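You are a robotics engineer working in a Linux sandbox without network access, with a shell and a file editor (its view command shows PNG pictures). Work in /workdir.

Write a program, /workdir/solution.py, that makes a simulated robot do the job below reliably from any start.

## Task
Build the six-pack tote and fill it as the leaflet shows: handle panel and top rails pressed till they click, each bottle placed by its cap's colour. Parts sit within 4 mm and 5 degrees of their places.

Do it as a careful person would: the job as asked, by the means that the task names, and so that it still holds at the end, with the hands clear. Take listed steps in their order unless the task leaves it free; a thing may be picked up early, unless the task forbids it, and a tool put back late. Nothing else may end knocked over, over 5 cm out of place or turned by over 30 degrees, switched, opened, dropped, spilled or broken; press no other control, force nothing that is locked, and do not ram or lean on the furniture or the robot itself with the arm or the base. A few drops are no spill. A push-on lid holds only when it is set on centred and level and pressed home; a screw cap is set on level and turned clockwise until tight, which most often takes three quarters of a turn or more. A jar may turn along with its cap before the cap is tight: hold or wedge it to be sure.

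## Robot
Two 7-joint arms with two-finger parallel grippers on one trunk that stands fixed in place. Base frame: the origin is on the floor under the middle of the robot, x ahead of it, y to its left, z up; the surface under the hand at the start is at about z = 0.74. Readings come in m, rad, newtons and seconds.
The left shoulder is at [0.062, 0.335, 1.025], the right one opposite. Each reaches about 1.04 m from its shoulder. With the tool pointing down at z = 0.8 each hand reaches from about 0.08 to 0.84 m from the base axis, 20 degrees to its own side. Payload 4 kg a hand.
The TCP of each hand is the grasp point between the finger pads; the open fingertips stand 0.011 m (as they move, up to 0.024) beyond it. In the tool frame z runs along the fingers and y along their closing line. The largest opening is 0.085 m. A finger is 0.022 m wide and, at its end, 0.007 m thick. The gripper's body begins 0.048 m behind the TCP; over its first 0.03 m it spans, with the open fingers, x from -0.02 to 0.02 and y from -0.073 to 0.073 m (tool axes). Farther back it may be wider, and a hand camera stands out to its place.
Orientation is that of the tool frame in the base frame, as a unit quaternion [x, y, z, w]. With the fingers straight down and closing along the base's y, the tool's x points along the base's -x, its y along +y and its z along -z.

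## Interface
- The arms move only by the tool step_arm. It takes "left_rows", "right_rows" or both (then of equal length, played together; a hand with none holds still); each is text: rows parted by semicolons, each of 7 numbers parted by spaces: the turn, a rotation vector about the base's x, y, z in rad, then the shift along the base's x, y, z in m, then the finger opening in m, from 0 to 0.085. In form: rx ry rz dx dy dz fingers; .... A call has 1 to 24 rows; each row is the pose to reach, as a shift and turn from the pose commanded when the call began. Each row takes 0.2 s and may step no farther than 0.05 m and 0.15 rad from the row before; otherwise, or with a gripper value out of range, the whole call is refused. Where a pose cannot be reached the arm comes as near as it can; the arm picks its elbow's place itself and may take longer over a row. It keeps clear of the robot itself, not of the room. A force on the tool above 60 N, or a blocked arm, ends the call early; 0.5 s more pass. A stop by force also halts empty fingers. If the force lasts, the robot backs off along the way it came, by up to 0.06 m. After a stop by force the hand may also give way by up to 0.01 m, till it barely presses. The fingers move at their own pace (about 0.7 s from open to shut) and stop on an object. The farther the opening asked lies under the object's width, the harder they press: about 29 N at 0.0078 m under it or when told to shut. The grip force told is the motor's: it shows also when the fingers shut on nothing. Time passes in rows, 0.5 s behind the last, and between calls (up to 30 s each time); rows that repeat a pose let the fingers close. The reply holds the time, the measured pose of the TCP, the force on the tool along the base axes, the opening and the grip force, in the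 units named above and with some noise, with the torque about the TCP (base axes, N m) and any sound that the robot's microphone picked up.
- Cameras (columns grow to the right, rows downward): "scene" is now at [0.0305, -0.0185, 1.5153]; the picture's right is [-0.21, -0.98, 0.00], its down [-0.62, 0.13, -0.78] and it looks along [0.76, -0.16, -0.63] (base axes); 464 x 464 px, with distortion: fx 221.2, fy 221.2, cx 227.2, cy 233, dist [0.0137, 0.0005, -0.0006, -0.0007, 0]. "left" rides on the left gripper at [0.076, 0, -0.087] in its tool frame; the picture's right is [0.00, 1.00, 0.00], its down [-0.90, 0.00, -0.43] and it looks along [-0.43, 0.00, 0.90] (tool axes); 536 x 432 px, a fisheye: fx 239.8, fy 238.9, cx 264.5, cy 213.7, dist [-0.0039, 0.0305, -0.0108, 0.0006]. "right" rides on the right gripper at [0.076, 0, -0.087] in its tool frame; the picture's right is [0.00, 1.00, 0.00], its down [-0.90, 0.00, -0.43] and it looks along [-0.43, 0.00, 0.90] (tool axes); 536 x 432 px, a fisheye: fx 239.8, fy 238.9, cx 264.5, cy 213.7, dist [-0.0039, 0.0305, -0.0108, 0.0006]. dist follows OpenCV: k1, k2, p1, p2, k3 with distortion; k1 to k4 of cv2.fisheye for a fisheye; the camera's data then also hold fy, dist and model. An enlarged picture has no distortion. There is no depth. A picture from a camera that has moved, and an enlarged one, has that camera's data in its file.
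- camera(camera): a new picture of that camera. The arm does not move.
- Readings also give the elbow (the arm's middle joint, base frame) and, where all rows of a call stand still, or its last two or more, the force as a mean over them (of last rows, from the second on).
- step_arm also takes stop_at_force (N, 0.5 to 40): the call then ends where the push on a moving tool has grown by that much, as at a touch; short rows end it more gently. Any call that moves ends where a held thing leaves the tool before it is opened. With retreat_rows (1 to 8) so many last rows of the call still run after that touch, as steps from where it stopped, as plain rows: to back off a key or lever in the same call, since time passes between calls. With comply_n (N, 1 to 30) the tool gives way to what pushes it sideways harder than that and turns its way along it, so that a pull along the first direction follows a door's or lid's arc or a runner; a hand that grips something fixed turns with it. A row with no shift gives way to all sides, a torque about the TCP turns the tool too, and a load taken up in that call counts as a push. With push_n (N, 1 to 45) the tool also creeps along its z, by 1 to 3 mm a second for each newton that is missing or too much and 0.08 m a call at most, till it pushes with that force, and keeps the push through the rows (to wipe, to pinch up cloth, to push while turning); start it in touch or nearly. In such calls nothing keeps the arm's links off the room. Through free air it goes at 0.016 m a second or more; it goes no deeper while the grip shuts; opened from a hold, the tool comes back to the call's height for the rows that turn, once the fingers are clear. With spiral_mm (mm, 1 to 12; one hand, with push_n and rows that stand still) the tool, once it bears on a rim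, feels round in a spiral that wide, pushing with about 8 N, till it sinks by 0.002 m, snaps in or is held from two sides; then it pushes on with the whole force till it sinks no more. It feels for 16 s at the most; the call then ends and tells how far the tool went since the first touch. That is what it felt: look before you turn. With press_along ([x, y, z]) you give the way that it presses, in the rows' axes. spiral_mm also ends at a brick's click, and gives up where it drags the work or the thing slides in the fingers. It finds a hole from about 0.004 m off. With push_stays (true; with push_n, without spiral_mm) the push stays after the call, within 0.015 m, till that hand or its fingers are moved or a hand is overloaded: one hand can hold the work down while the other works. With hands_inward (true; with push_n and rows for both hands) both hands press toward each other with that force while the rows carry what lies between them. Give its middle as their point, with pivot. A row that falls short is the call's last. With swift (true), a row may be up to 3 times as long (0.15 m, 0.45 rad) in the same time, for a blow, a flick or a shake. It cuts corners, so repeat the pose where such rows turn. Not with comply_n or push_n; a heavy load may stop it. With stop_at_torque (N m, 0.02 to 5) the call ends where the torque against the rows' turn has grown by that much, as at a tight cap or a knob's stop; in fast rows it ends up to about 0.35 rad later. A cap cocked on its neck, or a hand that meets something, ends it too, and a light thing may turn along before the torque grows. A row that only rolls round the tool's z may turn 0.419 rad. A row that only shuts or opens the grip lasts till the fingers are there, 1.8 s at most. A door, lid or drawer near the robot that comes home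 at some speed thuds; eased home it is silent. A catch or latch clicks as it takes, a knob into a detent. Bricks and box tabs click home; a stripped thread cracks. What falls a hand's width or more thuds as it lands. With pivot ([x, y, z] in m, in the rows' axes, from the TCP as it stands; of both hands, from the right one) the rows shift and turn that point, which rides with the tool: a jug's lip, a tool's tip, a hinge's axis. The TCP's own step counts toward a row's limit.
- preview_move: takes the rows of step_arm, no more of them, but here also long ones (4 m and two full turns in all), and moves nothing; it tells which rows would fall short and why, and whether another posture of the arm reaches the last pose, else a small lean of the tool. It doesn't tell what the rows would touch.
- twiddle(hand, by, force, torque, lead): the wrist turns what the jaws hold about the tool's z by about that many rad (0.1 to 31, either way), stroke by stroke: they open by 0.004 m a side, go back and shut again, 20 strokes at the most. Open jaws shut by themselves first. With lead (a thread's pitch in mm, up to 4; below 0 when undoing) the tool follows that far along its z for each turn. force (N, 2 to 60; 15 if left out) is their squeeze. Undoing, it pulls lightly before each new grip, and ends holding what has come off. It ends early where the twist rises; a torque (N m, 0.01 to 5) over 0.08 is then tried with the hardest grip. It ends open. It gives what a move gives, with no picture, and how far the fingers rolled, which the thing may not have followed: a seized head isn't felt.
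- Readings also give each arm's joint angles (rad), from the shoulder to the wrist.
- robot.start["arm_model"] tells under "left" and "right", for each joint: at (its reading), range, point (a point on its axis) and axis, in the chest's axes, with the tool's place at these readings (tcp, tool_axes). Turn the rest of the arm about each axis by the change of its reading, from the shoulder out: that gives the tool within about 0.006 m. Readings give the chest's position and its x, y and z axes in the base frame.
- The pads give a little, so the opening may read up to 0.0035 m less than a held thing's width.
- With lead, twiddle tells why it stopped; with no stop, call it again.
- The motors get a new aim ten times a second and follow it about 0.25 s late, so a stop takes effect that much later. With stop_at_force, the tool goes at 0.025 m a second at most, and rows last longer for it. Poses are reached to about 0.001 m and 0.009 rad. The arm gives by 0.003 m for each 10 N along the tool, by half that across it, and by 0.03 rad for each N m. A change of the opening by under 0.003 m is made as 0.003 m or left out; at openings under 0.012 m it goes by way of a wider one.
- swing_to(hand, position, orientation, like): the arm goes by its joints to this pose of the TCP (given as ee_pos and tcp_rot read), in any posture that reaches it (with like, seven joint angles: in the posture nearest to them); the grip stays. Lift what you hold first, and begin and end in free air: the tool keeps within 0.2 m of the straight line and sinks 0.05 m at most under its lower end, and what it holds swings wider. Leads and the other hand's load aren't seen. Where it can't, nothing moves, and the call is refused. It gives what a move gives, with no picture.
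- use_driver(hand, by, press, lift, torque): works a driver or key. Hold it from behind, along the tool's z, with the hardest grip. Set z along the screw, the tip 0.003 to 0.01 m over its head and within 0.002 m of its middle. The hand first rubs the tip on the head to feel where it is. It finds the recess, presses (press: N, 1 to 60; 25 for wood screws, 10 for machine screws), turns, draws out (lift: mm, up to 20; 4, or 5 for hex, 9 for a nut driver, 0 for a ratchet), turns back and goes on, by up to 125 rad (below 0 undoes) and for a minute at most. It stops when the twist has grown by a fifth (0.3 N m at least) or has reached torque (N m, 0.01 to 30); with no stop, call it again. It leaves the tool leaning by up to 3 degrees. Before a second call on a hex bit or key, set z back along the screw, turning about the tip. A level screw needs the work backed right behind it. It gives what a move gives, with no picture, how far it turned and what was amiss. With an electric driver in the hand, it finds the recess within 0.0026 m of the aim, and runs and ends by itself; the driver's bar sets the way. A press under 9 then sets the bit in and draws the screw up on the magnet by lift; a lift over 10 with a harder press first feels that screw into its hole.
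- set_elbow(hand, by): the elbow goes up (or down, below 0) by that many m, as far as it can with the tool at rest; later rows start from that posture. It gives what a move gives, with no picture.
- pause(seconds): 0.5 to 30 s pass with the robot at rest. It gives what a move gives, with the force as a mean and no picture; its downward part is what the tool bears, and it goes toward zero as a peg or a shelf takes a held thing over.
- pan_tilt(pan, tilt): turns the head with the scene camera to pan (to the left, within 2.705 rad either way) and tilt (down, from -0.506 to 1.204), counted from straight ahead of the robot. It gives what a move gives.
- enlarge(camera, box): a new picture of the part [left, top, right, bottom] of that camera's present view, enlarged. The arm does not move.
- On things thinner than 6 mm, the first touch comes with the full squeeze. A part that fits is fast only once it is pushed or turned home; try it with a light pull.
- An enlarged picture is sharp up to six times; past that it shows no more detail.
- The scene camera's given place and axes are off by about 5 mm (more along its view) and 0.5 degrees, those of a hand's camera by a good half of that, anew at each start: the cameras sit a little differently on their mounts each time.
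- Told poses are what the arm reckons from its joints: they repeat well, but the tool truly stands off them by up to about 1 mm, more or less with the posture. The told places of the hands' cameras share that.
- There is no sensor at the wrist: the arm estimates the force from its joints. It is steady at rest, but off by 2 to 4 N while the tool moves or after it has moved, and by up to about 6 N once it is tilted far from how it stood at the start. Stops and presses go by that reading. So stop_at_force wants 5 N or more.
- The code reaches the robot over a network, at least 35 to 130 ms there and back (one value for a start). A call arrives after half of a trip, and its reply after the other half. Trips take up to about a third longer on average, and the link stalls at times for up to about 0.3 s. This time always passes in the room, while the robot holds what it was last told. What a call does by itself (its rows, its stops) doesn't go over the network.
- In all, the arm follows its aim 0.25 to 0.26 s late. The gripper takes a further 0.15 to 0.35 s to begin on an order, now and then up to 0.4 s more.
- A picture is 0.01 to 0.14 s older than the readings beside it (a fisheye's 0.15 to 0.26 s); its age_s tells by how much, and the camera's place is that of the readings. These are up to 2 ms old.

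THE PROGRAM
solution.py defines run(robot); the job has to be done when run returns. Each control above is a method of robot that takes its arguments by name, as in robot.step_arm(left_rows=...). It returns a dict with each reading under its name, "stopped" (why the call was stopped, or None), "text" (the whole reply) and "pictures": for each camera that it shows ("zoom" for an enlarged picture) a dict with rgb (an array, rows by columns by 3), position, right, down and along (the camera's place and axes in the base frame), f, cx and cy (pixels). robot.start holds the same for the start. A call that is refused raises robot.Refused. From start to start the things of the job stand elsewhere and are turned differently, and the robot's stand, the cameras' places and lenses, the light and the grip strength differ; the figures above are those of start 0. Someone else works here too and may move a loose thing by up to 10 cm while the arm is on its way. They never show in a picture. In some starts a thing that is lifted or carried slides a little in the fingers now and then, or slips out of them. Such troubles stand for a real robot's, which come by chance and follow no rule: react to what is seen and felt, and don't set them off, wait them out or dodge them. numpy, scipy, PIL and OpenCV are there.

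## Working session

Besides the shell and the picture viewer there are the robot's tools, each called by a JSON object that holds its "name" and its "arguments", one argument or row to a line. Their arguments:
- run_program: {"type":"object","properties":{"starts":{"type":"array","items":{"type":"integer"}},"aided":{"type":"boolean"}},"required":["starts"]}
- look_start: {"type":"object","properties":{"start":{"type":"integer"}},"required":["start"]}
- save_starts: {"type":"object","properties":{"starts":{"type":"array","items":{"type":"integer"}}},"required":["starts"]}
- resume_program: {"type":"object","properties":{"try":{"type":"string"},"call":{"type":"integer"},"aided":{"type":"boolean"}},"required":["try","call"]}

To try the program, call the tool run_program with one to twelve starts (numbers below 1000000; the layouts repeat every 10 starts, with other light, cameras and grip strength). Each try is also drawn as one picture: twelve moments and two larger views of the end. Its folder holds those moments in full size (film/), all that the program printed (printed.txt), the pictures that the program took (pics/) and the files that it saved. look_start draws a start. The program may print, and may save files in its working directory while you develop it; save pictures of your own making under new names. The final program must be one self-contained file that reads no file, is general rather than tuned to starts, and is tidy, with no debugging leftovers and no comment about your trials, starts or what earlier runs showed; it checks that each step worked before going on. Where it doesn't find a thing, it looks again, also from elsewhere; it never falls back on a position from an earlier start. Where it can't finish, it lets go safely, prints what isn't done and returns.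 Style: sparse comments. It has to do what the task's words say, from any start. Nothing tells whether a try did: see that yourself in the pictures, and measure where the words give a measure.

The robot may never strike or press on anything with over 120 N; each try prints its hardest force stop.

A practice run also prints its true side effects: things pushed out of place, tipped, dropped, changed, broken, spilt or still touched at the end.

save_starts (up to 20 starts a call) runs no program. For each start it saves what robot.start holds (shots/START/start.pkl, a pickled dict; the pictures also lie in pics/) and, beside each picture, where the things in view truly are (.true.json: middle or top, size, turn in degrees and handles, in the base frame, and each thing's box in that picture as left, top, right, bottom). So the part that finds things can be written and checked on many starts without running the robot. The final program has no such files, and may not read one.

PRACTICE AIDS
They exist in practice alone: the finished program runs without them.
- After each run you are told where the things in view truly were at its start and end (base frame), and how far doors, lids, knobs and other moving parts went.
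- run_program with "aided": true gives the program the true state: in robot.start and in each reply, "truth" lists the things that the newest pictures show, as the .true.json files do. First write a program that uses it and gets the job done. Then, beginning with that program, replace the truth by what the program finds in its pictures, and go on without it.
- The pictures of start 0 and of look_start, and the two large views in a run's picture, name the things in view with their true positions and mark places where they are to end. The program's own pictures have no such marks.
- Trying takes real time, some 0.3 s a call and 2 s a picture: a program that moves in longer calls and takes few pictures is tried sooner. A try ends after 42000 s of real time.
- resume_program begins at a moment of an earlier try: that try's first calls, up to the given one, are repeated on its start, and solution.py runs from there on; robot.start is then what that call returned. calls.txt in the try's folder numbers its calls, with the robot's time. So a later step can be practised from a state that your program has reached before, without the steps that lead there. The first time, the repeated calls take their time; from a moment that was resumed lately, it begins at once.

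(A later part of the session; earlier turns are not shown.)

```bash
cd /workdir; cat src/c_vision.py src/d_arm.py
```

```text
# ---------------------------------------------------------------- pictures and edge fitting

# Each material's span of red over green, green over blue and brightness, as logarithms.
ANY = (-9, -8, 8, 9)
COLOURS = {"wood": ((0.0, 0.08, 0.7, 0.9), (0.1, 0.22, 0.9, 1.2), (2.8, 3.3, 8, 9)),
           "rack": ((0.08, 0.18, 0.7, 0.9), (0.0, 0.08, 0.5, 0.7), (2.0, 2.6, 4.5, 4.9)),
           "green": ((-9, -8, -0.3, -0.15), (0.0, 0.1, 8, 9), (1.8, 2.3, 4.6, 4.9)),
           "yellow": ((-0.1, 0.0, 0.3, 0.45), (0.5, 0.75, 8, 9), (3.0, 3.4, 8, 9)),
           "red": ((0.6, 0.85, 8, 9), (-0.4, -0.2, 0.3, 0.5), (2.6, 3.0, 8, 9)),
           "blue": ((-9, -8, -0.45, -0.3), (-9, -8, -0.28, -0.16), (2.8, 3.2, 8, 9)),
           "glass": ((-0.15, 0.0, 8, 9), ANY, (-9, -8, 3.5, 4.0)),
           "table": ((-0.45, -0.32, -0.1, -0.02), (-0.26, -0.18, 0.04, 0.12), (3.3, 3.8, 8, 9)),
           "paper": ((-0.04, 0.0, 0.16, 0.22), (-0.06, -0.02, 0.16, 0.24), (4.2, 4.5, 8, 9))}
CAPS = ("yellow", "red", "blue")


class View:
    """A picture with the place of its camera."""

    def __init__(self, picture, camera, mount=np.zeros(6), white=np.ones(3), blockers=()):
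        self.picture, self.camera, self.white, self.blockers = picture, camera, white, list(blockers)
        axes = np.array([picture["right"], picture["down"], picture["along"]]).T
        self.told = pose(picture["position"], Rotation.from_matrix(axes).as_matrix())
        self.T = nudged(self.told, mount)
        self.f = np.array([picture["f"], picture.get("fy", picture["f"])])
        self.centre = np.array([picture["cx"], picture["cy"]])
        self.image = cv2.GaussianBlur(picture["rgb"].astype(np.float32), (0, 0), 0.6)
        self.size = np.array(self.image.shape[1::-1])

    def pixels(self, local):
        x, y, z = np.moveaxis(local, -1, 0)
        model, k = self.picture.get("model"), self.picture.get("dist")
        if model == "fisheye":
            r = np.hypot(x, y) + 1e-12
            t = np.arctan2(r, z)
            scale = t * (1 + k[0] * t ** 2 + k[1] * t ** 4 + k[2] * t ** 6 + k[3] * t ** 8) / r
            scale = np.where(t < 1.05, scale, 1e3 / r)
        else:
            scale = 1 / np.maximum(z, 1e-4)
            if model == "radial":
                r2 = np.minimum((x * x + y * y) * scale ** 2, 9)
                scale = scale * (1 + k[0] * r2 + k[1] * r2 ** 2)
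        return np.stack([x * scale, y * scale], -1) * self.f + self.centre

    def project(self, points):
        return self.pixels(apply(inv(self.T), points))

    def rays(self, pixels):
        """Directions of the pixels of an enlarged picture."""
        xy = (np.asarray(pixels, float) - self.centre) / self.f
        return unit(np.concatenate([xy, np.ones_like(xy[..., :1])], -1) @ self.T[:3, :3].T)

    def inside(self, pixels, margin=3):
        return ((pixels > margin) & (pixels < self.size - 1 - margin)).all(-1)

    def colours(self, pixels, image=None):
        grid = pixels.reshape(len(pixels), -1, 2).astype(np.float32)
        image = self.image if image is None else image
        out = np.concatenate([cv2.remap(image, part, None, cv2.INTER_LINEAR, borderMode=cv2.BORDER_REPLICATE)
                              for part in np.array_split(grid, len(grid) // 30000 + 1)])
        return out.reshape(pixels.shape[:-1] + image.shape[2:])

    def likeness(self, rgb, colour):
        """From 0 to 1, how much these pixel values look like a material."""
        r, g, b = np.moveaxis(np.log(np.maximum(rgb, 0) / self.white + 4), -1, 0)
        out = np.ones(rgb.shape[:-1], np.float32)
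        for value, (rise, top, end, fall) in zip((r - g, g - b, (r + g + b) / 3), COLOURS.get(colour, ())):
            out *= np.clip(np.minimum((value - rise) / (top - rise), (fall - value) / (fall - end)), 0, 1)
        return out

    def cover(self, pieces):
        """The pixels on which these pieces lie."""
        mask = np.zeros(self.image.shape[:2], np.uint8)
        for shape, T in pieces:
            for corners in shape.corners:
                pixels = self.project(apply(T, corners))
                pixels = pixels[(np.abs(pixels) < 5000).all(1)]
                if len(pixels) > 2:
                    cv2.fillConvexPoly(mask, cv2.convexHull(pixels.round().astype(np.int32)), 1)
        return mask > 0


class Body:
    """Shapes that move as one, with a pose and how far that may be off."""

    def __init__(self, pieces, T, doubt=None):
        self.pieces = [(pieces, np.eye(4))] if isinstance(pieces, Shape) else pieces
        self.T, self.doubt = T.copy(), doubt
        self.support, self.seen, self.error = 0.0, 0, doubt

    def placed(self, T=None):
        return [(shape, (self.T if T is None else T) @ t) for shape, t in self.pieces]

    def corners(self):
        return np.vstack([apply(T, shape.hull) for shape, T in self.placed()])


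def outline_samples(shape, T, view, spacing):
    """Points on the edges of a shape that face the camera: place, direction, and the way into the shape."""
    eye = apply(inv(T), view.T[:3, 3])
    if shape.profile is not None:
        rows = []
        for (r0, z0), (r1, z1) in zip(shape.profile[:-1], shape.profile[1:]):
            slope = (r1 - r0) / (z1 - z0)
            for s in np.arange(0.5, (z1 - z0) / (5 * MM)) * 5 * MM:
                r, z = r0 + slope * s, z0 + s
                cosine = (r + slope * (eye[2] - z)) / np.hypot(eye[0], eye[1])
                if abs(cosine) < 0.97:
                    for a in np.arctan2(eye[1], eye[0]) + np.arccos(cosine) * np.array([-1, 1]):
                        out = np.array([np.cos(a), np.sin(a), 0])
                        rows.append([r * out + z * UP, unit(slope * out + UP), -out])
        for r, z in shape.profile:
            for a in np.arange(24) * np.pi / 12 if round(z / MM) in (0, BOTTLE_HEIGHT) else ():
                out = np.array([np.cos(a), np.sin(a), 0])
                if (out @ (eye - r * out) > 0) == (z == 0) and eye[2] > z + 0.03:
                    rows.append([r * out + z * UP, np.cross(UP, out), -out])
        points, along, inward = np.array(rows).reshape(-1, 3, 3).transpose(1, 0, 2)
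        return apply(T, points), along @ T[:3, :3].T, inward @ T[:3, :3].T
    a, b, first, second = np.array(shape.edges).transpose(1, 0, 2)
    sight = unit(eye - (a + b) / 2)
    facing = np.maximum((first * sight).sum(1), (second * sight).sum(1)) > 0.02
    a, b, inward = a[facing], b[facing], -unit(first + second)[facing]
    length = np.linalg.norm(view.project(apply(T, a)) - view.project(apply(T, b)), axis=1)
    count = np.minimum(np.minimum(length / spacing, np.linalg.norm(b - a, axis=1) / (2 * MM)) + 0.5, 40).astype(int)
    index = np.repeat(np.arange(len(a)), count)
    share = (np.arange(len(index)) - np.repeat(np.cumsum(count) - count, count) + 0.5) / count[index]
    points = a[index] + (0.03 + 0.94 * share[:, None]) * (b - a)[index]
    return apply(T, points), unit(b - a)[index] @ T[:3, :3].T, inward[index] @ T[:3, :3].T


class Edges:
    """The visible edge points of a body in a view, and the steps in the picture near each."""
    STEP, PEAKS = 0.5, 6

    def __init__(self, body, view, obstacles, reach, spacing):
        found = [(*outline_samples(shape, T, view, spacing), shape.colour) for shape, T in body.placed()]
        points, along, inward = (np.vstack([f[i] for f in found]) for i in range(3))
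        colour = np.concatenate([[str(f[3])] * len(f[0]) for f in found])
        eye = view.T[:3, 3]
        keep = view.inside(view.project(points), 5)
        keep[keep] = ~hidden(eye, points[keep] - 0.5 * MM * inward[keep], obstacles, -0.4 * MM)
        keep[keep] = ~hidden(eye, points[keep], view.blockers, 2.5 * MM)
        self.points, along, inward, colour = points[keep], along[keep], inward[keep], colour[keep]
        self.body, self.view, self.count = body, view, int(keep.sum())
        if not self.count:
            return
        self.pixels = view.project(self.points)
        tangent = unit(view.project(self.points + 1e-4 * along) - self.pixels)
        self.normal = tangent[:, ::-1] * (1, -1)
        self.normal *= np.where(((view.project(self.points + 1e-4 * inward) - self.pixels) * self.normal).sum(1) > 0,
                                -1, 1)[:, None]
        pull = np.stack([((view.project(self.points + 1e-5 * e) - self.pixels) * self.normal).sum(1) / 1e-5
                         for e in np.eye(3)], 1)
        self.scale = np.linalg.norm(pull, axis=1) * MM
        self.by_body, self.by_view = self.lever(pull, body.T), -self.lever(pull, view.T)
        self.find_steps(tangent, colour, min(reach * np.median(self.scale) + 3, 45))

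    def lever(self, pull, T):
        return np.c_[pull @ T[:3, :3], np.cross(self.points - T[:3, 3], pull) @ T[:3, :3]]

    def find_steps(self, tangent, colour, reach):
        marks = np.arange(-int(reach / self.STEP) - 4, int(reach / self.STEP) + 5) * self.STEP
        line = self.pixels[:, None] + marks[:, None] * self.normal[:, None]
        rgb = np.mean([self.view.colours(line + s * tangent[:, None]) for s in (-2, -1, 0, 1, 2)], 0)
        rise = np.linalg.norm(rgb[:, 2:] - rgb[:, :-2], axis=2)
        left, middle, right = rise[:, 2:-4], rise[:, 3:-3], rise[:, 4:-2]
        place = marks[4:-4] + self.STEP * (left - right) / np.minimum(2 * (left + right - 2 * middle), -1e-6)
        strength = np.maximum(middle / (rgb[:, 4:-4].mean(2) + 40) - 0.015, 0)
        strength = strength / (strength + 0.06) * ((middle > left) & (middle >= right))
        for name in set(colour):
            rows = colour == name
            strength[rows] *= 0.1 + 0.9 * np.maximum(self.view.likeness(rgb[rows, :-8], name),
                                                     self.view.likeness(rgb[rows, 2:-6], name))
        best = np.argsort(-strength, axis=1)[:, :self.PEAKS]
        self.strength = np.take_along_axis(strength, best, 1)
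        self.steps = np.where(self.strength > 0, np.take_along_axis(place, best, 1), 1e3)


def fit(views, bodies, others=(), reach=(4.0, 1.5, 1.0), view_doubt=None, spacing=7.0):
    """Moves the bodies (and, given a doubt, the cameras) till their edges lie on those in the views.

    Each entry of reach is one round and tells how far, in mm, it searches.
    """
    movers = list(bodies) + (list(views) if view_doubt is not None else [])
    doubt = np.concatenate([b.doubt for b in bodies] + [view_doubt] * (len(movers) - len(bodies)))
    first = [m.T.copy() for m in movers]
    rng = np.random.default_rng(0)
    for distance in reach:
        obstacles = [piece for b in bodies for piece in b.placed()] + list(others)
        sets = [Edges(b, v, obstacles, distance, spacing * (1.5 if distance > 3 else 1)) for v in views for b in bodies]
        sets = [e for e in sets if e.count]
        if not sets:
            break
        J = np.zeros((sum(e.count for e in sets), len(doubt)))
        owner = np.concatenate([[bodies.index(e.body)] * e.count for e in sets])
        row = 0
        for e in sets:
            for mover, block in ((e.body, e.by_body), (e.view, e.by_view)):
                if mover in movers:
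                    J[row:row + e.count, 6 * movers.index(mover):][:, :6] = block
            row += e.count
        J *= doubt
        steps, strength, scale = (np.concatenate([getattr(e, key) for e in sets]) for key in ("steps", "strength", "scale"))
        fine = np.hypot(0.6, 0.3 * scale)
        moved = np.concatenate([offset(a, m.T) for a, m in zip(first, movers)]) / doubt

        def score(x, blur):
            near = strength * np.exp(-0.5 * ((steps - (J @ x)[:, None]) / blur[:, None]) ** 2)
            return near.max(1).sum() - 2 * np.sum((x + moved) ** 2)

        def climb(x, blurs):
            for blur in blurs:
                for _ in range(3):
                    miss = steps - (J @ x)[:, None]
                    near = strength ** 2 * np.exp(-0.5 * (miss / blur[:, None]) ** 2)
                    near /= near.sum(1, keepdims=True) + 0.1
                    weight = 0.25 * near.sum(1) / blur ** 2
                    H = J.T @ (J * weight[:, None]) + np.eye(len(x))
                    x = x + np.linalg.solve(H, J.T @ (0.25 * (near * miss).sum(1) / blur ** 2) - x - moved)
            return x, H

        wide = np.hypot(fine, 0.25 * distance * scale)
        starts = [np.zeros(len(doubt))]
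        if distance > 2:
            guesses = rng.normal(size=(600, len(doubt)))
            guesses *= np.minimum(1, distance * rng.uniform(0.3, 1, 600) / np.abs(guesses @ J.T / scale).max(1))[:, None]
            starts += sorted(guesses, key=lambda x: -score(x, wide))[:8]
        results = [climb(x, (wide, (wide + fine) / 2, fine)) for x in starts] + [climb(starts[0], (fine, fine))]
        x, H = max(results, key=lambda r: score(r[0], fine))
        error = np.sqrt(np.diag(np.linalg.inv(H))) * doubt
        hit = (np.minimum(strength / 0.4, 1) * (np.abs(steps - (J @ x)[:, None]) < 1.5 * fine[:, None])).max(1)
        for i, mover in enumerate(movers):
            mover.T = nudged(mover.T, (x * doubt)[6 * i:6 * i + 6])
            if i < len(bodies):
                mover.seen, mover.error = int((owner == i).sum()), error[6 * i:6 * i + 6]
                mover.support = hit[owner == i].sum() / max(mover.seen, 1)
    return bodies


def stencil(pieces, view, count):
    """Points that a view shows of some pieces, by colour, and a fringe of points beside them."""
    local = apply(inv(view.T), np.vstack([apply(T, shape.hull) for shape, T in pieces]))
    depth = local[:, 2].mean()
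    across = local[:, :2] / np.maximum(local[:, 2:], 0.3 * depth) * depth
    low, high = across.min(0) - 0.015, across.max(0) + 0.015
    step = np.sqrt(np.prod(high - low) / 3000)
    u, v = np.meshgrid(np.arange(low[0], high[0], step), np.arange(low[1], high[1], step))
    eye, through = view.T[:3, 3], apply(view.T, np.c_[u.ravel(), v.ravel(), np.full(u.size, depth)])
    share, which = cast(eye, through, pieces)
    on = which >= 0
    distance = cv2.distanceTransform((~on).reshape(u.shape).astype(np.uint8), cv2.DIST_L2, 3).ravel() * step
    rng = np.random.default_rng(0)
    picks, fringe = rng.permutation(np.flatnonzero(on))[:count], (distance > 0.003) & (distance < 0.012)
    colours = np.array([str(shape.colour) for shape, _ in pieces])[which[picks]]
    points = eye + share[picks, None] * (through[picks] - eye)
    return {c: points[colours == c] for c in sorted(set(colours)) if c in COLOURS}, rng.permutation(through[fringe])[:count // 2]


def search(body, view, places, yaws, others=()):
    """Slides and turns a body to where its colours best match the view; tells how well, from 0 to 1."""
    names = {shape.colour for shape, _ in body.pieces} & set(COLOURS)
    sharp = {c: view.likeness(view.image, c) for c in names}
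    sharp["fringe"] = np.max([sharp[c] for c in names - {"table"}], 0)
    unknown = view.cover(list(others) + view.blockers)
    for image in sharp.values():
        image[unknown] = 0.2
    per_metre = view.f[0] / np.linalg.norm(body.T[:3, 3] - view.T[:3, 3])
    lying = flat(0, 0, 0, -yaw_of(body.T)) @ pose(body.T[2, 3] * UP, body.T[:3, :3])

    def best(places, yaws, blur, count, keep):
        maps = {c: np.pad(cv2.GaussianBlur(m, (0, 0), blur * per_metre), 1) for c, m in sharp.items()}
        middle, found = places.mean(0), []
        moves = (np.c_[places - middle, np.zeros(len(places))] @ view.T[:3, :3]).astype(np.float32)

        def total(points, colour):
            local = apply(inv(view.T), points).astype(np.float32) + moves[:, None]
            return view.colours(view.pixels(local) + 1, maps[colour]).sum(1)

        for yaw in yaws:
            T = flat(*middle, 0, yaw) @ lying
            inner, fringe = stencil([(shape, T @ t) for shape, t in body.pieces], view, count)
            scores = sum(total(p, c) for c, p in inner.items()) / sum(map(len, inner.values()))
            scores = scores - 0.5 * total(fringe, "fringe") / len(fringe)
            found += [(scores[i], places[i], yaw) for i in np.argsort(-scores)[:keep]]
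        return sorted(found, key=lambda f: -f[0])

    def distinct(found, count, distance, angle):
        leads = []
        for _, place, yaw in found:
            if all(np.linalg.norm(place - p) > distance or abs(wrap(yaw - a)) > angle for p, a in leads):
                leads.append((place, yaw))
                if len(leads) == count:
                    break
        return leads

    def refine(place, yaw):
        for step in (0.007, 0.005, 0.002):
            turns = np.arange(-2, 3) * step * 450 if len(yaws) > 1 else np.zeros(1)
            score, place, yaw = best(grid(place, 3 * step, step), yaw + turns, step / 2, 400, 1)[0]
        return score, place, yaw

    spots = distinct(best(places, yaws[::2], 0.009, 120, 60), 3, 0.07, 360)
    leads = sorted((f for place, _ in spots for f in best(grid(place, 0.048, 0.008), yaws, 0.005, 200, 3)), key=lambda f: -f[0])
    score, place, yaw = max((refine(*lead) for lead in distinct(leads, 4, 0.02, 10)), key=lambda f: f[0])
    body.T = flat(*place, 0, yaw) @ lying
    return score


def grid(middle, reach, step):
    marks = np.arange(-round(reach / step), round(reach / step) + 1) * step
    return np.array(list(product(marks, marks))) + middle[:2]


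# ---------------------------------------------------------------- arms

WIDE = 0.085
UPPER_ARM, FOREARM, LONGEST, SHORTEST = 0.421, 0.3145, 0.725, 0.3
OUTWARD = 40
LIMB = Shape().solid([(55 * np.cos(a), 55 * np.sin(a), z) for a in np.arange(6) * np.pi / 3 for z in (-205, 205)])


def limb(a, b):
    """A link of an arm from a to b."""
    along = unit(b - a)
    side = unit(np.cross(along, [0.3, 0.5, 0.81]))
    return LIMB, pose((a + b) / 2, np.array([side, np.cross(along, side), along]).T)


class Arm:
    def __init__(self, robot, name):
        self.robot, self.name = robot, name
        self.side = 1 if name == "left" else -1
        model, chest = robot.start["arm_model"][name], np.array(robot.start["chest position"])
        self.shoulder = np.array(model["point"][1]) + chest
        self.hand_length = np.linalg.norm(np.subtract(model["point"][5], model["tcp"]))
        self.opening, self.heard = WIDE, []
        self.load = self.hold = None
        self.rest = pose((0.4, 0.6 * self.side, 1.15), pointing(35 * self.side, 20))
        self.read(robot.start)
        self.aim = self.T

    def read(self, reply):
        def get(key):
            return np.array(reply[f"{self.name}_{key}"], float)

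        self.T = pose(get("ee_pos"), Rotation.from_quat(get("tcp_rot")).as_matrix())
        self.q, self.force, self.elbow = get("joint angles"), get("ft_force"), get("elbow")
        self.width, self.squeeze = float(get("gripper_width")), float(get("grasp_force"))
        if self.load:
            self.load.T = self.T @ self.hold
        self.heard += [line for line in reply["text"].lower().splitlines() if "sound" in line or "heard" in line]
        return reply

    def wrist(self, T):
        return T[:3, 3] - self.hand_length * T[:3, 2]

    def posture(self, T, swivel=0):
        """The wrist's distance, the elbow's place and the joint angles at a tool pose, with the elbow up or swivelled out."""
        x, y, z = wrist = self.wrist(T) - self.shoulder
        distance = math.hypot(x, y, z)
        fold = math.acos(max(-1, min(1, (distance ** 2 + FOREARM ** 2 - UPPER_ARM ** 2) / (2 * distance * FOREARM))))
        forearm = (about(2, math.atan2(y, x)) @ about(1, -math.asin(z / distance))
                   @ about(0, -self.side * swivel * DEG) @ about(1, fold))
        upper, A = wrist - FOREARM * forearm[:, 0], forearm.T @ T[:3, :3]
        swing, lift = math.atan2(upper[1], upper[0]), math.atan2(math.hypot(*upper[:2]), upper[2])
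        hinge = forearm[:, 1] @ about(2, swing) @ about(1, lift)
        return distance, self.shoulder + upper, [
            -self.side * swing, lift, self.side * math.atan2(-hinge[0], hinge[1]), math.acos(min(1, upper @ forearm[:, 0] / UPPER_ARM)),
            self.side * math.atan2(A[1, 2], -A[2, 2]), math.acos(max(-1, min(1, A[0, 2]))), -self.side * math.atan2(A[0, 1], A[0, 0])]

    def slack(self, T, swivel=0):
        """How far inside its reach the arm stays at a tool pose, clear of its joints' ends and of a straight wrist."""
        distance, _, (*_, roll, bend, spin) = self.posture(T, swivel)
        spare = min(2.4 - abs(roll), bend - 0.3, 1.95 - bend, 2.85 - abs(spin), (160 - abs(self.twist(T))) * DEG)
        return min(LONGEST - distance, distance - SHORTEST, 0.15 * spare)

    def swivel(self, T):
        """How far out the elbow should stand at a tool pose."""
        slack = self.slack(T)
        return OUTWARD if slack < 0.025 and self.slack(T, OUTWARD) > slack + 0.01 else 0

    def pieces(self, T=None):
        """The hand and the arm, where they are or would be at a tool pose."""
        T, elbow = (self.T, self.elbow) if T is None else (T, self.posture(T)[1])
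        return hand_at(T, self.width) + [limb(self.shoulder, elbow), limb(elbow, self.wrist(T))]

    def bearing(self, point):
        out = point - self.shoulder
        return math.atan2(out[1], out[0]) / DEG

    def twist(self, T):
        """How far the hand is turned from heading straight away from the shoulder."""
        return wrap(math.atan2(T[0, 1], -T[1, 1]) / DEG - self.bearing(self.wrist(T)))

    def way(self, A, B, shares):
        """Poses on the line from A to B, turning the way round that the wrist allows."""
        a, b = (self.bearing(self.wrist(T)) + self.twist(T) for T in (A, B))
        A, B = pose(A[:3, 3], turn("z", -a) @ A[:3, :3]), pose(B[:3, 3], turn("z", -b) @ B[:3, :3])
        steps = [(between(A, B, s), a + s * (b - a)) for s in shares]
        return [pose(T[:3, 3], turn("z", heading) @ T[:3, :3]) for T, heading in steps]

    def length(self, A, B):
        """The length of a move, with three radians counted as a metre."""
        steps = self.way(A, B, np.linspace(0, 1, 5))
        return max(apart(A, B)[0] * MM, sum(apart(a, b)[1] for a, b in zip(steps, steps[1:])) * DEG / 3)

    def send(self, poses, **options):
        """One call through these poses; tells why it stopped, if it did."""
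        rows = [[*Rotation.from_matrix(T[:3, :3] @ self.aim[:3, :3].T).as_rotvec(), *(T[:3, 3] - self.aim[:3, 3]),
                 self.opening] for T in poses]
        text = "; ".join(" ".join(f"{x:.5f}" for x in row) for row in rows)
        reply = self.read(self.robot.step_arm(**{self.name + "_rows": text}, **options))
        stopped = reply["stopped"] or ("out of reach" if "out of reach" in reply["text"] else None)
        self.aim = self.T if stopped or "push_n" in options else poses[-1]
        return stopped

    def move(self, *targets, speed=0.04, **options):
        """Goes straight from target to target, easing in and out; speed is in m a row."""
        poses, last = [], self.aim
        for target in targets:
            count = int(self.length(last, target) / speed + 0.999)
            steps = np.ones(max(count, 1)) if count < 3 else np.r_[0.5, np.ones(count - 1), 0.5]
            poses += self.way(last, target, np.cumsum(steps) / steps.sum())
            last = target
        for part in np.array_split(np.array(poses), (len(poses) + 21) // 22):
            stopped = self.send(part, **options)
            if stopped:
                return stopped

    def raise_elbow(self):
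        if np.linalg.norm(self.elbow - self.posture(self.T)[1]) > 0.06 and not self.swivel(self.T):
            self.read(self.robot.set_elbow(hand=self.name, by=0.3))

    @property
    def wound(self):
        return self.q[5] < 0.1 or abs(self.q[2]) > 1.2

    def carry(self, *places, **options):
        """Brings the load through these poses, keeping the present gap between aim and tool."""
        return self.move(*[T @ inv(self.load.T) @ self.aim for T in places], **options)

    def grip(self, opening):
        self.opening = opening
        self.send([self.aim] * 2)
        return self.width

    def swing(self, T, swivel=0):
        quat = Rotation.from_matrix(T[:3, :3]).as_quat()
        self.read(self.robot.swing_to(hand=self.name, position=T[:3, 3].tolist(), orientation=quat.tolist(),
                                      like=self.posture(T, swivel)[2]))
        self.aim = self.T
```

```bash
cd /workdir; cat src/e_eyes.py src/f_plan.py
```

```text
# ---------------------------------------------------------------- cameras

class Eyes:
    def __init__(self, robot, arms):
        self.robot, self.arms = robot, arms
        self.lens = {name: View(picture, name) for name, picture in robot.start["pictures"].items()}
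        self.riding = {name: inv(arm.T) @ self.lens[name].told for name, arm in arms.items()}
        self.mount = {name: np.zeros(6) for name in self.lens}
        self.white = {name: np.ones(3) for name in self.lens}

    def place(self, camera):
        told = self.arms[camera].T @ self.riding[camera] if camera in self.arms else self.lens[camera].told
        return nudged(told, self.mount[camera])

    def look(self, camera, points=None, margin=0.01):
        """A new picture, enlarged round the points if there are any."""
        lens, box = self.lens[camera], None
        if points is not None:
            local = apply(inv(self.place(camera)), points)
            pixels = lens.pixels(local)
            pixels = pixels[lens.inside(pixels, -20)]
            if len(pixels) > 1:
                rim = margin * lens.f[0] / np.median(np.linalg.norm(local, axis=1))
                size = np.clip(((np.ptp(pixels, axis=0) + 2 * rim) / lens.size).max(), 1 / 6, 1) * lens.size
                corner = np.clip((pixels.min(0) + pixels.max(0) - size) / 2, 0, lens.size - size)
                if camera == "scene" or size[0] < 0.62 * lens.size[0]:
                    box = [int(x) for x in (*corner, *(corner + size))]
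        if box:
            picture = self.robot.enlarge(camera=camera, box=box)["pictures"]["zoom"]
        else:
            picture = self.robot.camera(camera=camera)["pictures"][camera]
            self.lens[camera] = View(picture, camera)
        blockers = [piece for name, arm in self.arms.items() for piece in arm.pieces()
                    if name != camera or piece[0] is not CAMERA]
        return View(picture, camera, self.mount[camera], self.white[camera], blockers)

    def balance(self, view, points):
        """Evens out a camera's brightness and colour cast by the table top under these points."""
        pixels = view.project(points)
        rgb = view.colours(pixels[view.inside(pixels)])
        rgb = rgb[(rgb[:, 2] > 1.05 * rgb[:, 0]) & (rgb[:, 2] > 40)]
        if len(rgb) > 30:
            gain = np.median(rgb, 0) / (96, 118, 127)
            view.white = self.white[view.camera] = gain.mean() * np.clip(gain / gain.mean(), 0.85, 1.15)

    def calibrate(self, sightings, T):
        """Finds how the cameras sit, and the pose of a body near T, from fits of it in single views."""
        cameras = sorted({view.camera for view, _ in sightings})
        doubt = np.concatenate([spread(30, 30, 0.6, 0.05, 0.05, 5)] + [
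            spread(5, 5, 9, 0.6, 0.6, 0.6) if c == "scene" else spread(2, 2, 5, 0.3, 0.3, 0.3) for c in cameras])

        def misses(x):
            nudges = (x * doubt).reshape(-1, 6)
            return np.concatenate([x] + [
                offset(nudged(T, nudges[0]), nudged(view.told, nudges[1 + cameras.index(view.camera)]) @ inv(view.T) @ body.T)
                / np.hypot(body.error, spread(0.4, 0.4, 0.4, 0.1, 0.1, 0.1)) for view, body in sightings])

        nudges = (least_squares(misses, np.zeros(len(doubt)), loss="soft_l1", f_scale=2).x * doubt).reshape(-1, 6)
        self.mount.update(zip(cameras, nudges[1:]))
        return nudged(T, nudges[0])


# ---------------------------------------------------------------- the things of the job, grasps and routes

class Kind:
    """A sort of part: its thickness, the top edge by which it is taken, and how far above its seat it first meets the tote."""

    def __init__(self, name, pieces, thickness, top, half_edge, entry):
        self.name, self.pieces = name, pieces
        self.thickness, self.top, self.half_edge, self.entry = (x * MM for x in (thickness, top, half_edge, entry))
        self.wide, self.loose = self.thickness + np.array((12, 6) if half_edge else (24, 14)) * MM


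END_PANEL = Kind("end panel", END, 12, WALL, 84, TONGUE)
CROSS_DIVIDER = Kind("divider", DIVIDER, 6, 70, 60, TONGUE)
HANDLE_PANEL = Kind("handle panel", HANDLE, 8, 205, 48, WALL)
PLAIN = Kind("plain slat", PLAIN_SLAT, 6, SLAT_HEIGHT, 48, WALL)
NAMED = Kind("name slat", NAME_SLAT, 6, SLAT_HEIGHT, 48, WALL)
TOP_RAIL = Kind("top rail", RAIL, 20, RAIL_HEIGHT, 48, 12)
BOTTLES = {c: Kind(c + "-capped bottle", bottle_pieces(c), 26, BOTTLE_HEIGHT, 0, WALL) for c in CAPS}
ROOMY = 8 * MM
Plan = namedtuple("Plan", "cost arm grasp start goal")
PAD = np.array(list(product(np.linspace(-9, 9, 5), [0], np.linspace(-12, 22, 9)))) * MM


class Thing(Body):
    """Something on the table; base is the thing that it stands in, and seat its place in the tote."""

    def __init__(self, name, pieces, T, kind=None, base=None):
        super().__init__(pieces, T)
        self.name, self.kind, self.base, self.seat = name, kind, base, None

    @property
    def round(self):
        return self.kind in BOTTLES.values()


def part(kind, T, base=None):
    return Thing(kind.name, kind.pieces, T, kind, base)


def together(things, doubt=None):
    """One body made of several, in the frame of the first."""
    back = inv(things[0].T)
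    return Body([(shape, back @ T) for thing in things for shape, T in thing.placed()], things[0].T, doubt)


def put(things, T):
    """Moves things as one till the first is at T."""
    change = T @ inv(things[0].T)
    for thing in things:
        thing.T = change @ thing.T


def pieces_of(things):
    return [piece for thing in things for piece in thing.placed()]


@cache
def grasps(kind):
    """Tool poses on a part, in its frame, each with a cost for how poorly it holds."""
    if kind in BOTTLES.values():
        by_neck = [(lean, z, abs(lean - 48) / 60) for lean, z in ((60, 196), (50, 195), (42, 196), (35, 197), (28, 196))]
        by_cap = [(lean, 214, 1.2) for lean in (10, 25, 40, 50)]
        return [(pose((0, 0, z * MM), pointing(heading, lean)), cost)
                for heading, (lean, z, cost) in product(range(0, 360, 15), by_neck + by_cap)]
    found = []
    for heading, lean, along, depth in product((0, 180), (0, 7, 14, 21, 30, 40, 50), np.linspace(-1, 1, 13) * kind.half_edge,
                                               np.array([10, 14, 18, 26, 34]) * MM):
        tips = (24 * np.cos(lean * DEG) + 11 * np.sin(lean * DEG)) * MM
        T = pose((along, 0, kind.top + tips - depth), pointing(heading, lean))
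        hold = kind.pieces.holds(apply(T, PAD)).mean()
        if hold > 0.1 and depth < 0.6 * kind.top + 3 * MM and gap(hand_at(T, kind.wide), [(kind.pieces, np.eye(4))]) > 3 * MM:
            found.append((T, 1.1 - 2 * min(hold, 0.55) + 6 * abs(along) + lean / 250))
    return found


def backed(T, distance):
    return shifted(T, -distance * T[:3, 2])


class Stage:
    """The poses, each with a cost, that a thing may have at one end of a move, and what stands round them."""

    def __init__(self, poses, obstacles, widths, rise, swivels=(0,)):
        self.poses, self.obstacles, self.widths, self.rise, self.swivels = poses, obstacles, widths, rise, swivels
        self.known = {}

    def reachable(self, arm, grasp):
        for (T, cost), swivel in product(self.poses, self.swivels):
            slack = arm.slack(T @ grasp, swivel)
            slack = min(slack, arm.slack(shifted(T @ grasp, self.rise * UP), swivel)) if slack > 0 else 0
            if slack > 0:
                cost += swivel / 100
                across = max(-arm.side * (T[1, 3] + 0.1) - 0.1, 0)
                yield T, cost + 1.5 * max(1 - slack / 0.04, 0) ** 2 + abs(arm.twist(T @ grasp)) / 300 + 4 * across

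    def room(self, T, grasp):
        key = id(T), id(grasp)
            room = ROOMY
            for width, height in zip(self.widths + self.widths[:1] * 2, (0, 0, 0.02, 0.045)):
                room = gap(hand_at(shifted(T @ grasp, height * UP), width), self.obstacles, room) if room > 0 else room
            self.known[key] = room


def choose(arms, holds, first, last):
    """The cheapest arm, grasp, start and goal for a move; None if there is none."""
    tick, stages = count(), (last, first)
    heap = sorted((cost, next(tick), 0, arm, grasp, ()) for arm, (grasp, cost) in product(arms, holds))
    budget = len(first.known) + len(last.known) + 900
    while heap and len(first.known) + len(last.known) < budget:
        cost, _, done, arm, grasp, poses = heappop(heap)
        if done == 4:
            return Plan(cost, arm, grasp, *poses[::-1])
        if done < 2:
            for T, extra in stages[done].reachable(arm, grasp):
                heappush(heap, (cost + extra, next(tick), done + 1, arm, grasp, poses + (T,)))
        else:
            room = stages[done - 2].room(poses[done - 2], grasp)
            if room > 1.2 * MM:
                heappush(heap, (cost + 2 * (1 - room / ROOMY) ** 2 - 0.55, next(tick), done + 1, arm, grasp, poses))


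def route(arm, goal, obstacles, plenty=0.02):
    """Poses by which an arm gets to a goal with room for its hand and its load; None if there is no way."""
    def room(T):
        load = arm.load.placed(T @ arm.hold) if arm.load else []
        return gap(hand_at(T, max(arm.opening, arm.width)) + load, obstacles, plenty)

    def spare(stops, floor):
        least = plenty
        legs = [arm.way(A, B, np.linspace(0, 1, int(arm.length(A, B) / 0.02) + 2)[1:]) for A, B in zip(stops, stops[1:])]
        poses = [T for leg in legs for T in leg]
        if min(slack(T) for T in poses) < reach:
            return -1
        for i in np.random.default_rng(0).permutation(len(poses)):
            T = poses[i]
            allowed = min(tight + 0.1 * np.linalg.norm((T - end)[:2, 3]) for tight, end in ends)
            least = min(least, room(T) + max(plenty - allowed, 0))
            if least <= floor:
                break
        return least

    def over(T, height, pull):
        T = pose((*T[:2, 3], max(height, T[2, 3])), T[:3, :3])
        for _ in range(15):
            if arm.posture(T)[0] < LONGEST - 0.005:
                break
            T = shifted(T, 0.01 * pull)
        return T

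    def slack(T):
        return max(arm.slack(T, swivel) for swivel in swivels)

    start = arm.aim
    swivels = {0, arm.swivel(start), arm.swivel(goal)}
    reach = min(0, slack(start), slack(goal)) - 4 * MM
    ends = [(room(T), T) for T in (start, goal)]
    low = min(start[2, 3], goal[2, 3])
    ways = [[goal]]
    for height, pull in product(low + np.arange(0, 0.45, 0.04), (0, -30 * arm.side, 30 * arm.side)):
        A, B = (over(T, height, turn("z", pull) @ (-1, 0, 0)) for T in (start, goal))
        middle = arm.way(A, B, [0.5])[0]
        ways += [[A, B, goal], [A, over(shifted(middle, (-0.08, 0, 0)), height, -np.eye(3)[0]), B, goal]][:1 + (pull == 0)]
    best, most = None, 0.002
    for stops in ways:
        stops = [B for A, B in zip([start] + stops, stops) if B is goal or apart(A, B)[0] > 1]
        least = spare([start] + stops, most)
        if least > most:
            best, most = stops, least
            if least > 0.85 * plenty:
                break
    return best
```

```bash
cd /workdir; cat src/g_bench.py; cat dev/head.py dev/m1.py
```

```text
# ---------------------------------------------------------------- knowing where things are

ON_TABLE = spread(5, 5, 0.5, 0.1, 0.1, 3)
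IN_RACK = spread(3, 0.7, 0.4, 0.6, 0.2, 0.4)
CAMERA_DOUBT = spread(0.6, 0.6, 0.8, 0.12, 0.12, 0.12)


class Bench:
    def __init__(self, robot):
        self.robot = robot
        self.arms = {name: Arm(robot, name) for name in HANDS}
        self.eyes = Eyes(robot, self.arms)
        self.things, self.height = [], 0.74

    def family(self, thing):
        root = thing.base or thing
        return [root] + [t for t in self.things if t.base is root]

    def around(self, *but):
        """The table and everything on it or held over it, but for these things."""
        return pieces_of(t for t in self.things if t not in but) + [(self.table, flat(0, 0, self.height - 5 * MM))]

    def other(self, arm):
        return next(a for a in self.arms.values() if a is not arm)

    def on_table(self, points, margin):
        return np.array([cv2.pointPolygonTest(self.rim, (float(p[0]), float(p[1])), True) > margin for p in points])

    def travel(self, arm, goal, speed=0.04):
        other = self.other(arm)
        if arm.swivel(goal) and not arm.load and not arm.swivel(arm.aim):
            self.park(other)
            self.park(arm)
            arm.swing(pose((*goal[:2, 3], self.height + 0.34), goal[:3, :3]), OUTWARD)
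        stops = route(arm, goal, self.around(arm.load) + other.pieces())
        if not stops and apart(other.aim, other.rest)[0] > 5:
            self.travel(other, other.rest)
            stops = route(arm, goal, self.around(arm.load) + other.pieces())
        if not stops:
            raise Trouble(f"the {arm.name} arm has no free way")
        for stop in stops:
            for last_try in (False, True):
                stopped = arm.move(stop, speed=speed)
                distance, angle = apart(arm.T, stop)
                if not stopped and distance < 3.5 and angle < 2:
                    break
                note("missed", arm.name, distance, angle, stop, arm.q)
                arm.aim = arm.T
                if stopped or last_try:
                    raise Trouble(f"the {arm.name} arm did not arrive: {stopped}")
            arm.raise_elbow()

    def park(self, arm):
        if apart(arm.aim, arm.rest)[0] > 5:
            self.travel(arm, arm.rest)
        if arm.wound:
            arm.swing(arm.rest)

    def find_table(self):
        view = self.eyes.look("scene")
        places = grid(np.array([0.8, 0]), 0.96, 0.012)
        points = np.c_[places, np.full(len(places), self.height)][np.abs(places[:, 0] - 0.8) < 0.5]
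        self.eyes.balance(view, points)
        pixels = view.project(points)
        blue = (view.likeness(view.colours(pixels), "table") > 0.5) & view.inside(pixels)
        mask = cv2.morphologyEx(blue.reshape(-1, 161).astype(np.uint8), cv2.MORPH_OPEN, np.ones((3, 3)))
        count, labels, stats, _ = cv2.connectedComponentsWithStats(cv2.dilate(mask, np.ones((5, 5))))
        if count < 2:
            raise Trouble("the table is not in view")
        top = points[(labels * mask).ravel() == 1 + stats[1:, cv2.CC_STAT_AREA].argmax()]
        self.rim = cv2.boxPoints(cv2.minAreaRect(top[:, :2].astype(np.float32)))
        self.table = Shape().solid([(*corner / MM, z) for corner in self.rim for z in (-40, 0)])
        self.top = points[self.on_table(points, 0.01)]

    def overview(self):
        corners = apply(flat(0, 0, self.height), self.table.hull)
        return self.eyes.look("scene", np.vstack([corners, corners + 0.15 * UP]))

    def seek(self, things, view, places, others):
        """Searches a view for things that move as one; tells how well they match."""
        body = Body(LEAFLET_FOOT, things[0].T) if things[0].pieces is LEAFLET else together(things)
        period = 1 if things[0].round else 360 if len(things) > 1 else 84 if body.pieces is LEAFLET_FOOT else 180
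        yaws = yaw_of(body.T) + np.arange(-period / 2, period / 2, 6) + (period == 1) / 2
        match = search(body, view, places, yaws, others)
        put(things, body.T)
        return match

    def measure(self, things, views, doubt=ON_TABLE, reach=(6, 2, 1.2)):
        """Fits things that move as one; tells what share of their edges is found."""
        body = together(things, doubt * (1, 1, 1, 1, 1, 0.001) if things[0].round else doubt)
        fit(views, [body], self.around(*things), reach, CAMERA_DOUBT if len(views) > 1 else None)
        if body.support > 0.4:
            put(things, body.T)
        return body.support * (body.seen > 15)

    def locate(self, thing):
        """Finds a thing afresh with the scene camera, near where it last was."""
        things = self.family(thing)
        corners = together(things).corners()
        view = self.eyes.look("scene", corners, 0.04)
        before = things[0].T
        best = self.measure(things, [view], reach=(12, 4, 1.5)), things[0].T
        if best[0] < 0.8:
            places = grid(before[:3, 3], 0.132, 0.012)
            view = self.eyes.look("scene", corners, 0.14)
            if self.seek(things, view, places[self.on_table(places, 0)], self.around(*things)[:-1]) > 0.3:
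                support = self.measure(things, [self.eyes.look("scene", together(things).corners(), 0.02)])
                best = max(best, (support, things[0].T), key=lambda pair: pair[0])
        note("located", things[0].name, best[0], best[1])
        put(things, best[1] if best[0] > 0.45 else before)
        return best[0] > 0.45

    def survey(self):
        for arm in self.arms.values():
            arm.send([shifted(arm.aim, s * ((0.42, 0.3 * arm.side, 1.15) - arm.aim[:3, 3])) for s in np.linspace(0, 1, 15)[1:]])
            arm.swing(arm.rest)
        self.find_table()
        x, y, z = self.top.mean(0) - self.eyes.place("scene")[:3, 3]
        self.robot.pan_tilt(pan=np.arctan2(y, x), tilt=np.arctan2(-z, np.hypot(x, y)))
        self.find_table()

        def rack(name, shape, kinds, pitch, foot):
            base = Thing(name, shape, level)
            return [base] + [part(kind, level @ flat(0, (i - (len(kinds) - 1) / 2) * pitch, foot, 0), base)
                             for i, kind in enumerate(kinds)]

        level = flat(*self.top.mean(0))
        self.floor = Thing("floor", FLOOR, shifted(level, FLOOR_HEIGHT * MM * UP))
        self.leaflet = Thing("leaflet", LEAFLET, level)
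        groups = [[self.floor], [self.leaflet],
                  rack("panel rack", PANEL_RACK, [CROSS_DIVIDER] * 2 + [END_PANEL] * 2 + [HANDLE_PANEL], 0.038, 0.018),
                  rack("slat rack", SLAT_RACK, [PLAIN] * 2 + [NAMED] * 2 + [PLAIN] * 2, 0.034, 0.006)]
        groups += [[part(kind, level)] for kind in 2 * list(BOTTLES.values()) + 2 * [TOP_RAIL]]
        view = self.overview()
        taken = self.top[view.likeness(view.colours(view.project(self.top)), "table") < 0.5, :2]
        for things in groups:
            match = self.seek(things, view, taken, pieces_of(self.things))
            note("found", things[0].name, round(match, 2), things[0].T)
            if match < 0.3:
                raise Trouble(f"a {things[0].name} is not to be seen")
            self.things += things
        self.floor.T = self.floor.T @ flat(0, 0, 0, wrap(yaw_of(self.floor.T), 180) - yaw_of(self.floor.T))
        self.calibrate()
        for things in groups:
            if not self.locate(things[0]):
                note("unsure", things[0].name)

    def calibrate(self):
        """Looks at the floor from several sides to learn how the cameras sit on their mounts."""
        sightings = []

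        def sight(view):
            self.eyes.balance(view, self.top)
            body = Body(FLOOR, self.floor.T, spread(10, 10, 8, 1, 1, 2))
            fit([view], [body], self.around(self.floor), (20, 6, 2, 1.2))
            note("sight", view.camera, body.support, body.seen, body.T)
            if body.support > 0.6 and body.seen > 40:
                sightings.append((view, body))

        sight(self.eyes.look("scene", self.floor.corners(), 0.03))
        seen_from = self.eyes.place("scene")
        for arm in self.arms.values():
            for heading, lean, height in ((20 * arm.side - 20, 45, 0.14), (-95 * arm.side, 25, 0.17), (-20 * arm.side, 10, 0.17)):
                T = backed(pose(self.floor.T[:3, 3], pointing(heading, lean)), height)
                while arm.posture(T)[0] > LONGEST - 0.02:
                    T = shifted(T, -0.01 * unit((arm.wrist(T) - arm.shoulder) * (1, 1, 0)))
                while gap(hand_at(T, WIDE), self.around(), 0.04) < 0.035:
                    T = shifted(T, (-0.005, 0, 0.01))
                self.travel(arm, T)
                sight(self.eyes.look(arm.name))
            self.park(arm)
        if any(sum(view.camera == name for view, _ in sightings) < 2 for name in HANDS):
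            raise Trouble("the hand cameras do not find the floor")
        T = self.eyes.calibrate(sightings, self.floor.T)
        self.height = T[2, 3] - FLOOR_HEIGHT * MM
        change = self.eyes.place("scene") @ inv(seen_from)
        for thing in self.things:
            if not thing.base:
                to = change @ thing.T
                put(self.family(thing), flat(*to[:2, 3], self.height, yaw_of(to)))
        self.rim = apply(change, np.c_[self.rim, np.full(4, self.height)])[:, :2].astype(np.float32)
        self.floor.T = flat(*T[:3, 3], yaw_of(T))
        note("calibrated", self.floor.T, *[np.r_[m[:3] / MM, m[3:] / DEG] for m in self.eyes.mount.values()])

    def read_leaflet(self):
        """The cap colours of the plan from above, far row first, each row from the left."""
        for _ in range(3):
            spots = apply(self.leaflet.T @ LEANING, [(x * MM, 0, z * MM) for z in (61.6, 30.2) for x in (-97.5, -125.7, -154)])
            view = self.eyes.look("scene", spots, 0.04)
            maps = np.dstack([cv2.GaussianBlur(view.likeness(view.image, c), (0, 0), 2) for c in CAPS])
            shifts = grid(np.zeros(2), 30, 2)
            marks = view.colours(view.project(spots) + shifts[:, None], maps)
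            marks = marks[marks.max(2).sum(1).argmax()]
            colours = [CAPS[i] for i in marks.argmax(1)]
            note("leaflet", colours, marks.max(1))
            if marks.max(1).min() > 0.3 and sorted(colours) == sorted(2 * CAPS):
                return colours
            self.locate(self.leaflet)
        raise Trouble("the leaflet cannot be read")


# ---- dev only
import pickle as _pk, time as _time, traceback as _tb
np.set_printoptions(precision=2, suppress=True, linewidth=220)
class Recorder:
    def __init__(self, robot):
        self._r, self.start, self.Refused, self.log, self.t = robot, robot.start, robot.Refused, [], 0
    def __getattr__(self, name):
        def call(**kw):
            r = getattr(self._r, name)(**kw)
            self.t = r.get('t', self.t)
            slim = dict(r); slim['pictures'] = {k: {a: b for a, b in p.items() if a != 'rgb'} for k, p in (r.get('pictures') or {}).items()}
            self.log.append((name, kw, slim))
            if r.get('stopped'): note('STOP', r['stopped'][8:75])
            extra = [l for l in r['text'].splitlines() if name not in ('camera', 'enlarge') and not l.startswith(('t:', 'left_', 'right_', 'chest', 'head pan', 'stopped', 'left joints allow', 'right joints allow'))]
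            extra = [l for l in extra if name != 'set_elbow']
            if extra: note('TEXT', ' / '.join(extra)[:300])
            return r
        return call
    def save(self):
        _pk.dump(dict(start=self.start, log=self.log), open('log.pkl', 'wb'))
_rec, _out = [None], [None]
def _fmt(x):
    if isinstance(x, np.ndarray) and x.shape == (4, 4):
        return '[%.1f %.1f %.1f|%.2f %.2f %.2f]' % (*(x[:3, 3] / MM), *Rotation.from_matrix(x[:3, :3]).as_euler('xyz', degrees=True))
    if isinstance(x, str) and x.startswith('stopped in'): return 'stopped'
    if isinstance(x, (float, np.floating)): return '%.2f' % x
    return str(x)
def note(*a):
    r = _rec[0]
    print('%4d %4.0f' % ((len(r.log), r.t) if r else (0, 0)), *map(_fmt, a), file=_out[0], flush=True)
def run(robot):
    rec = _rec[0] = Recorder(robot); _out[0] = open('notes.txt', 'w')
    try: main(rec)
    except Exception as e:
        note(_tb.format_exc() if not isinstance(e, Trouble) else 'TROUBLE ' + str(e)); print(repr(e)[:100])
    finally: rec.save(); _out[0].close()
def _named():
    out = {}
    for k, v in globals().items():
        if isinstance(v, (Shape, Kind, type)) or k in ('LEAFLET', 'LEAFLET_FOOT'): out[k] = v
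    for c in CAPS:
        out['B' + c] = BOTTLES[c]; out['P' + c] = bottle_pieces(c)
    return out
def save_state(job, tag):
    ids = {id(v): k for k, v in _named().items() if not isinstance(v, type) or v.__module__ == Job.__module__}; ids[id(job.robot)] = 'robot'
    class P(_pk.Pickler):
        def persistent_id(self, o): return ids.get(id(o))
    for v in job.eyes.lens.values(): v.image = None; v.picture = {k: x for k, x in v.picture.items() if k != 'rgb'}
    P(open('state_%s.pkl' % tag, 'wb')).dump(job); note('STATE', tag)
def load_state(path, robot):
    names = dict(_named(), robot=robot)
    class U(_pk.Unpickler):
        def persistent_load(self, k): return names[k]
    return U(open(path, 'rb')).load()
RESUME, LAST = None, 99
def main(robot):
    if RESUME:
        job = load_state(RESUME, robot)
    else:
        job = Job(robot); job.survey(); job.colours = job.read_leaflet(); job.done = -1; save_state(job, 's')
    if job.done < 0:
        job.persist(job.make_room); job.done = 0; save_state(job, 0)
    steps = WOODWORK + RAILS + [(BOTTLES[job.colours[i]], CELLS[i]) for i in (1, 0, 2, 4, 3, 5)]
    for kind, seat in steps[job.done:LAST]:
        job.persist(job.fit_part, kind, seat); job.done += 1; save_state(job, job.done)
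    for a in job.arms.values(): job.park(a)
```

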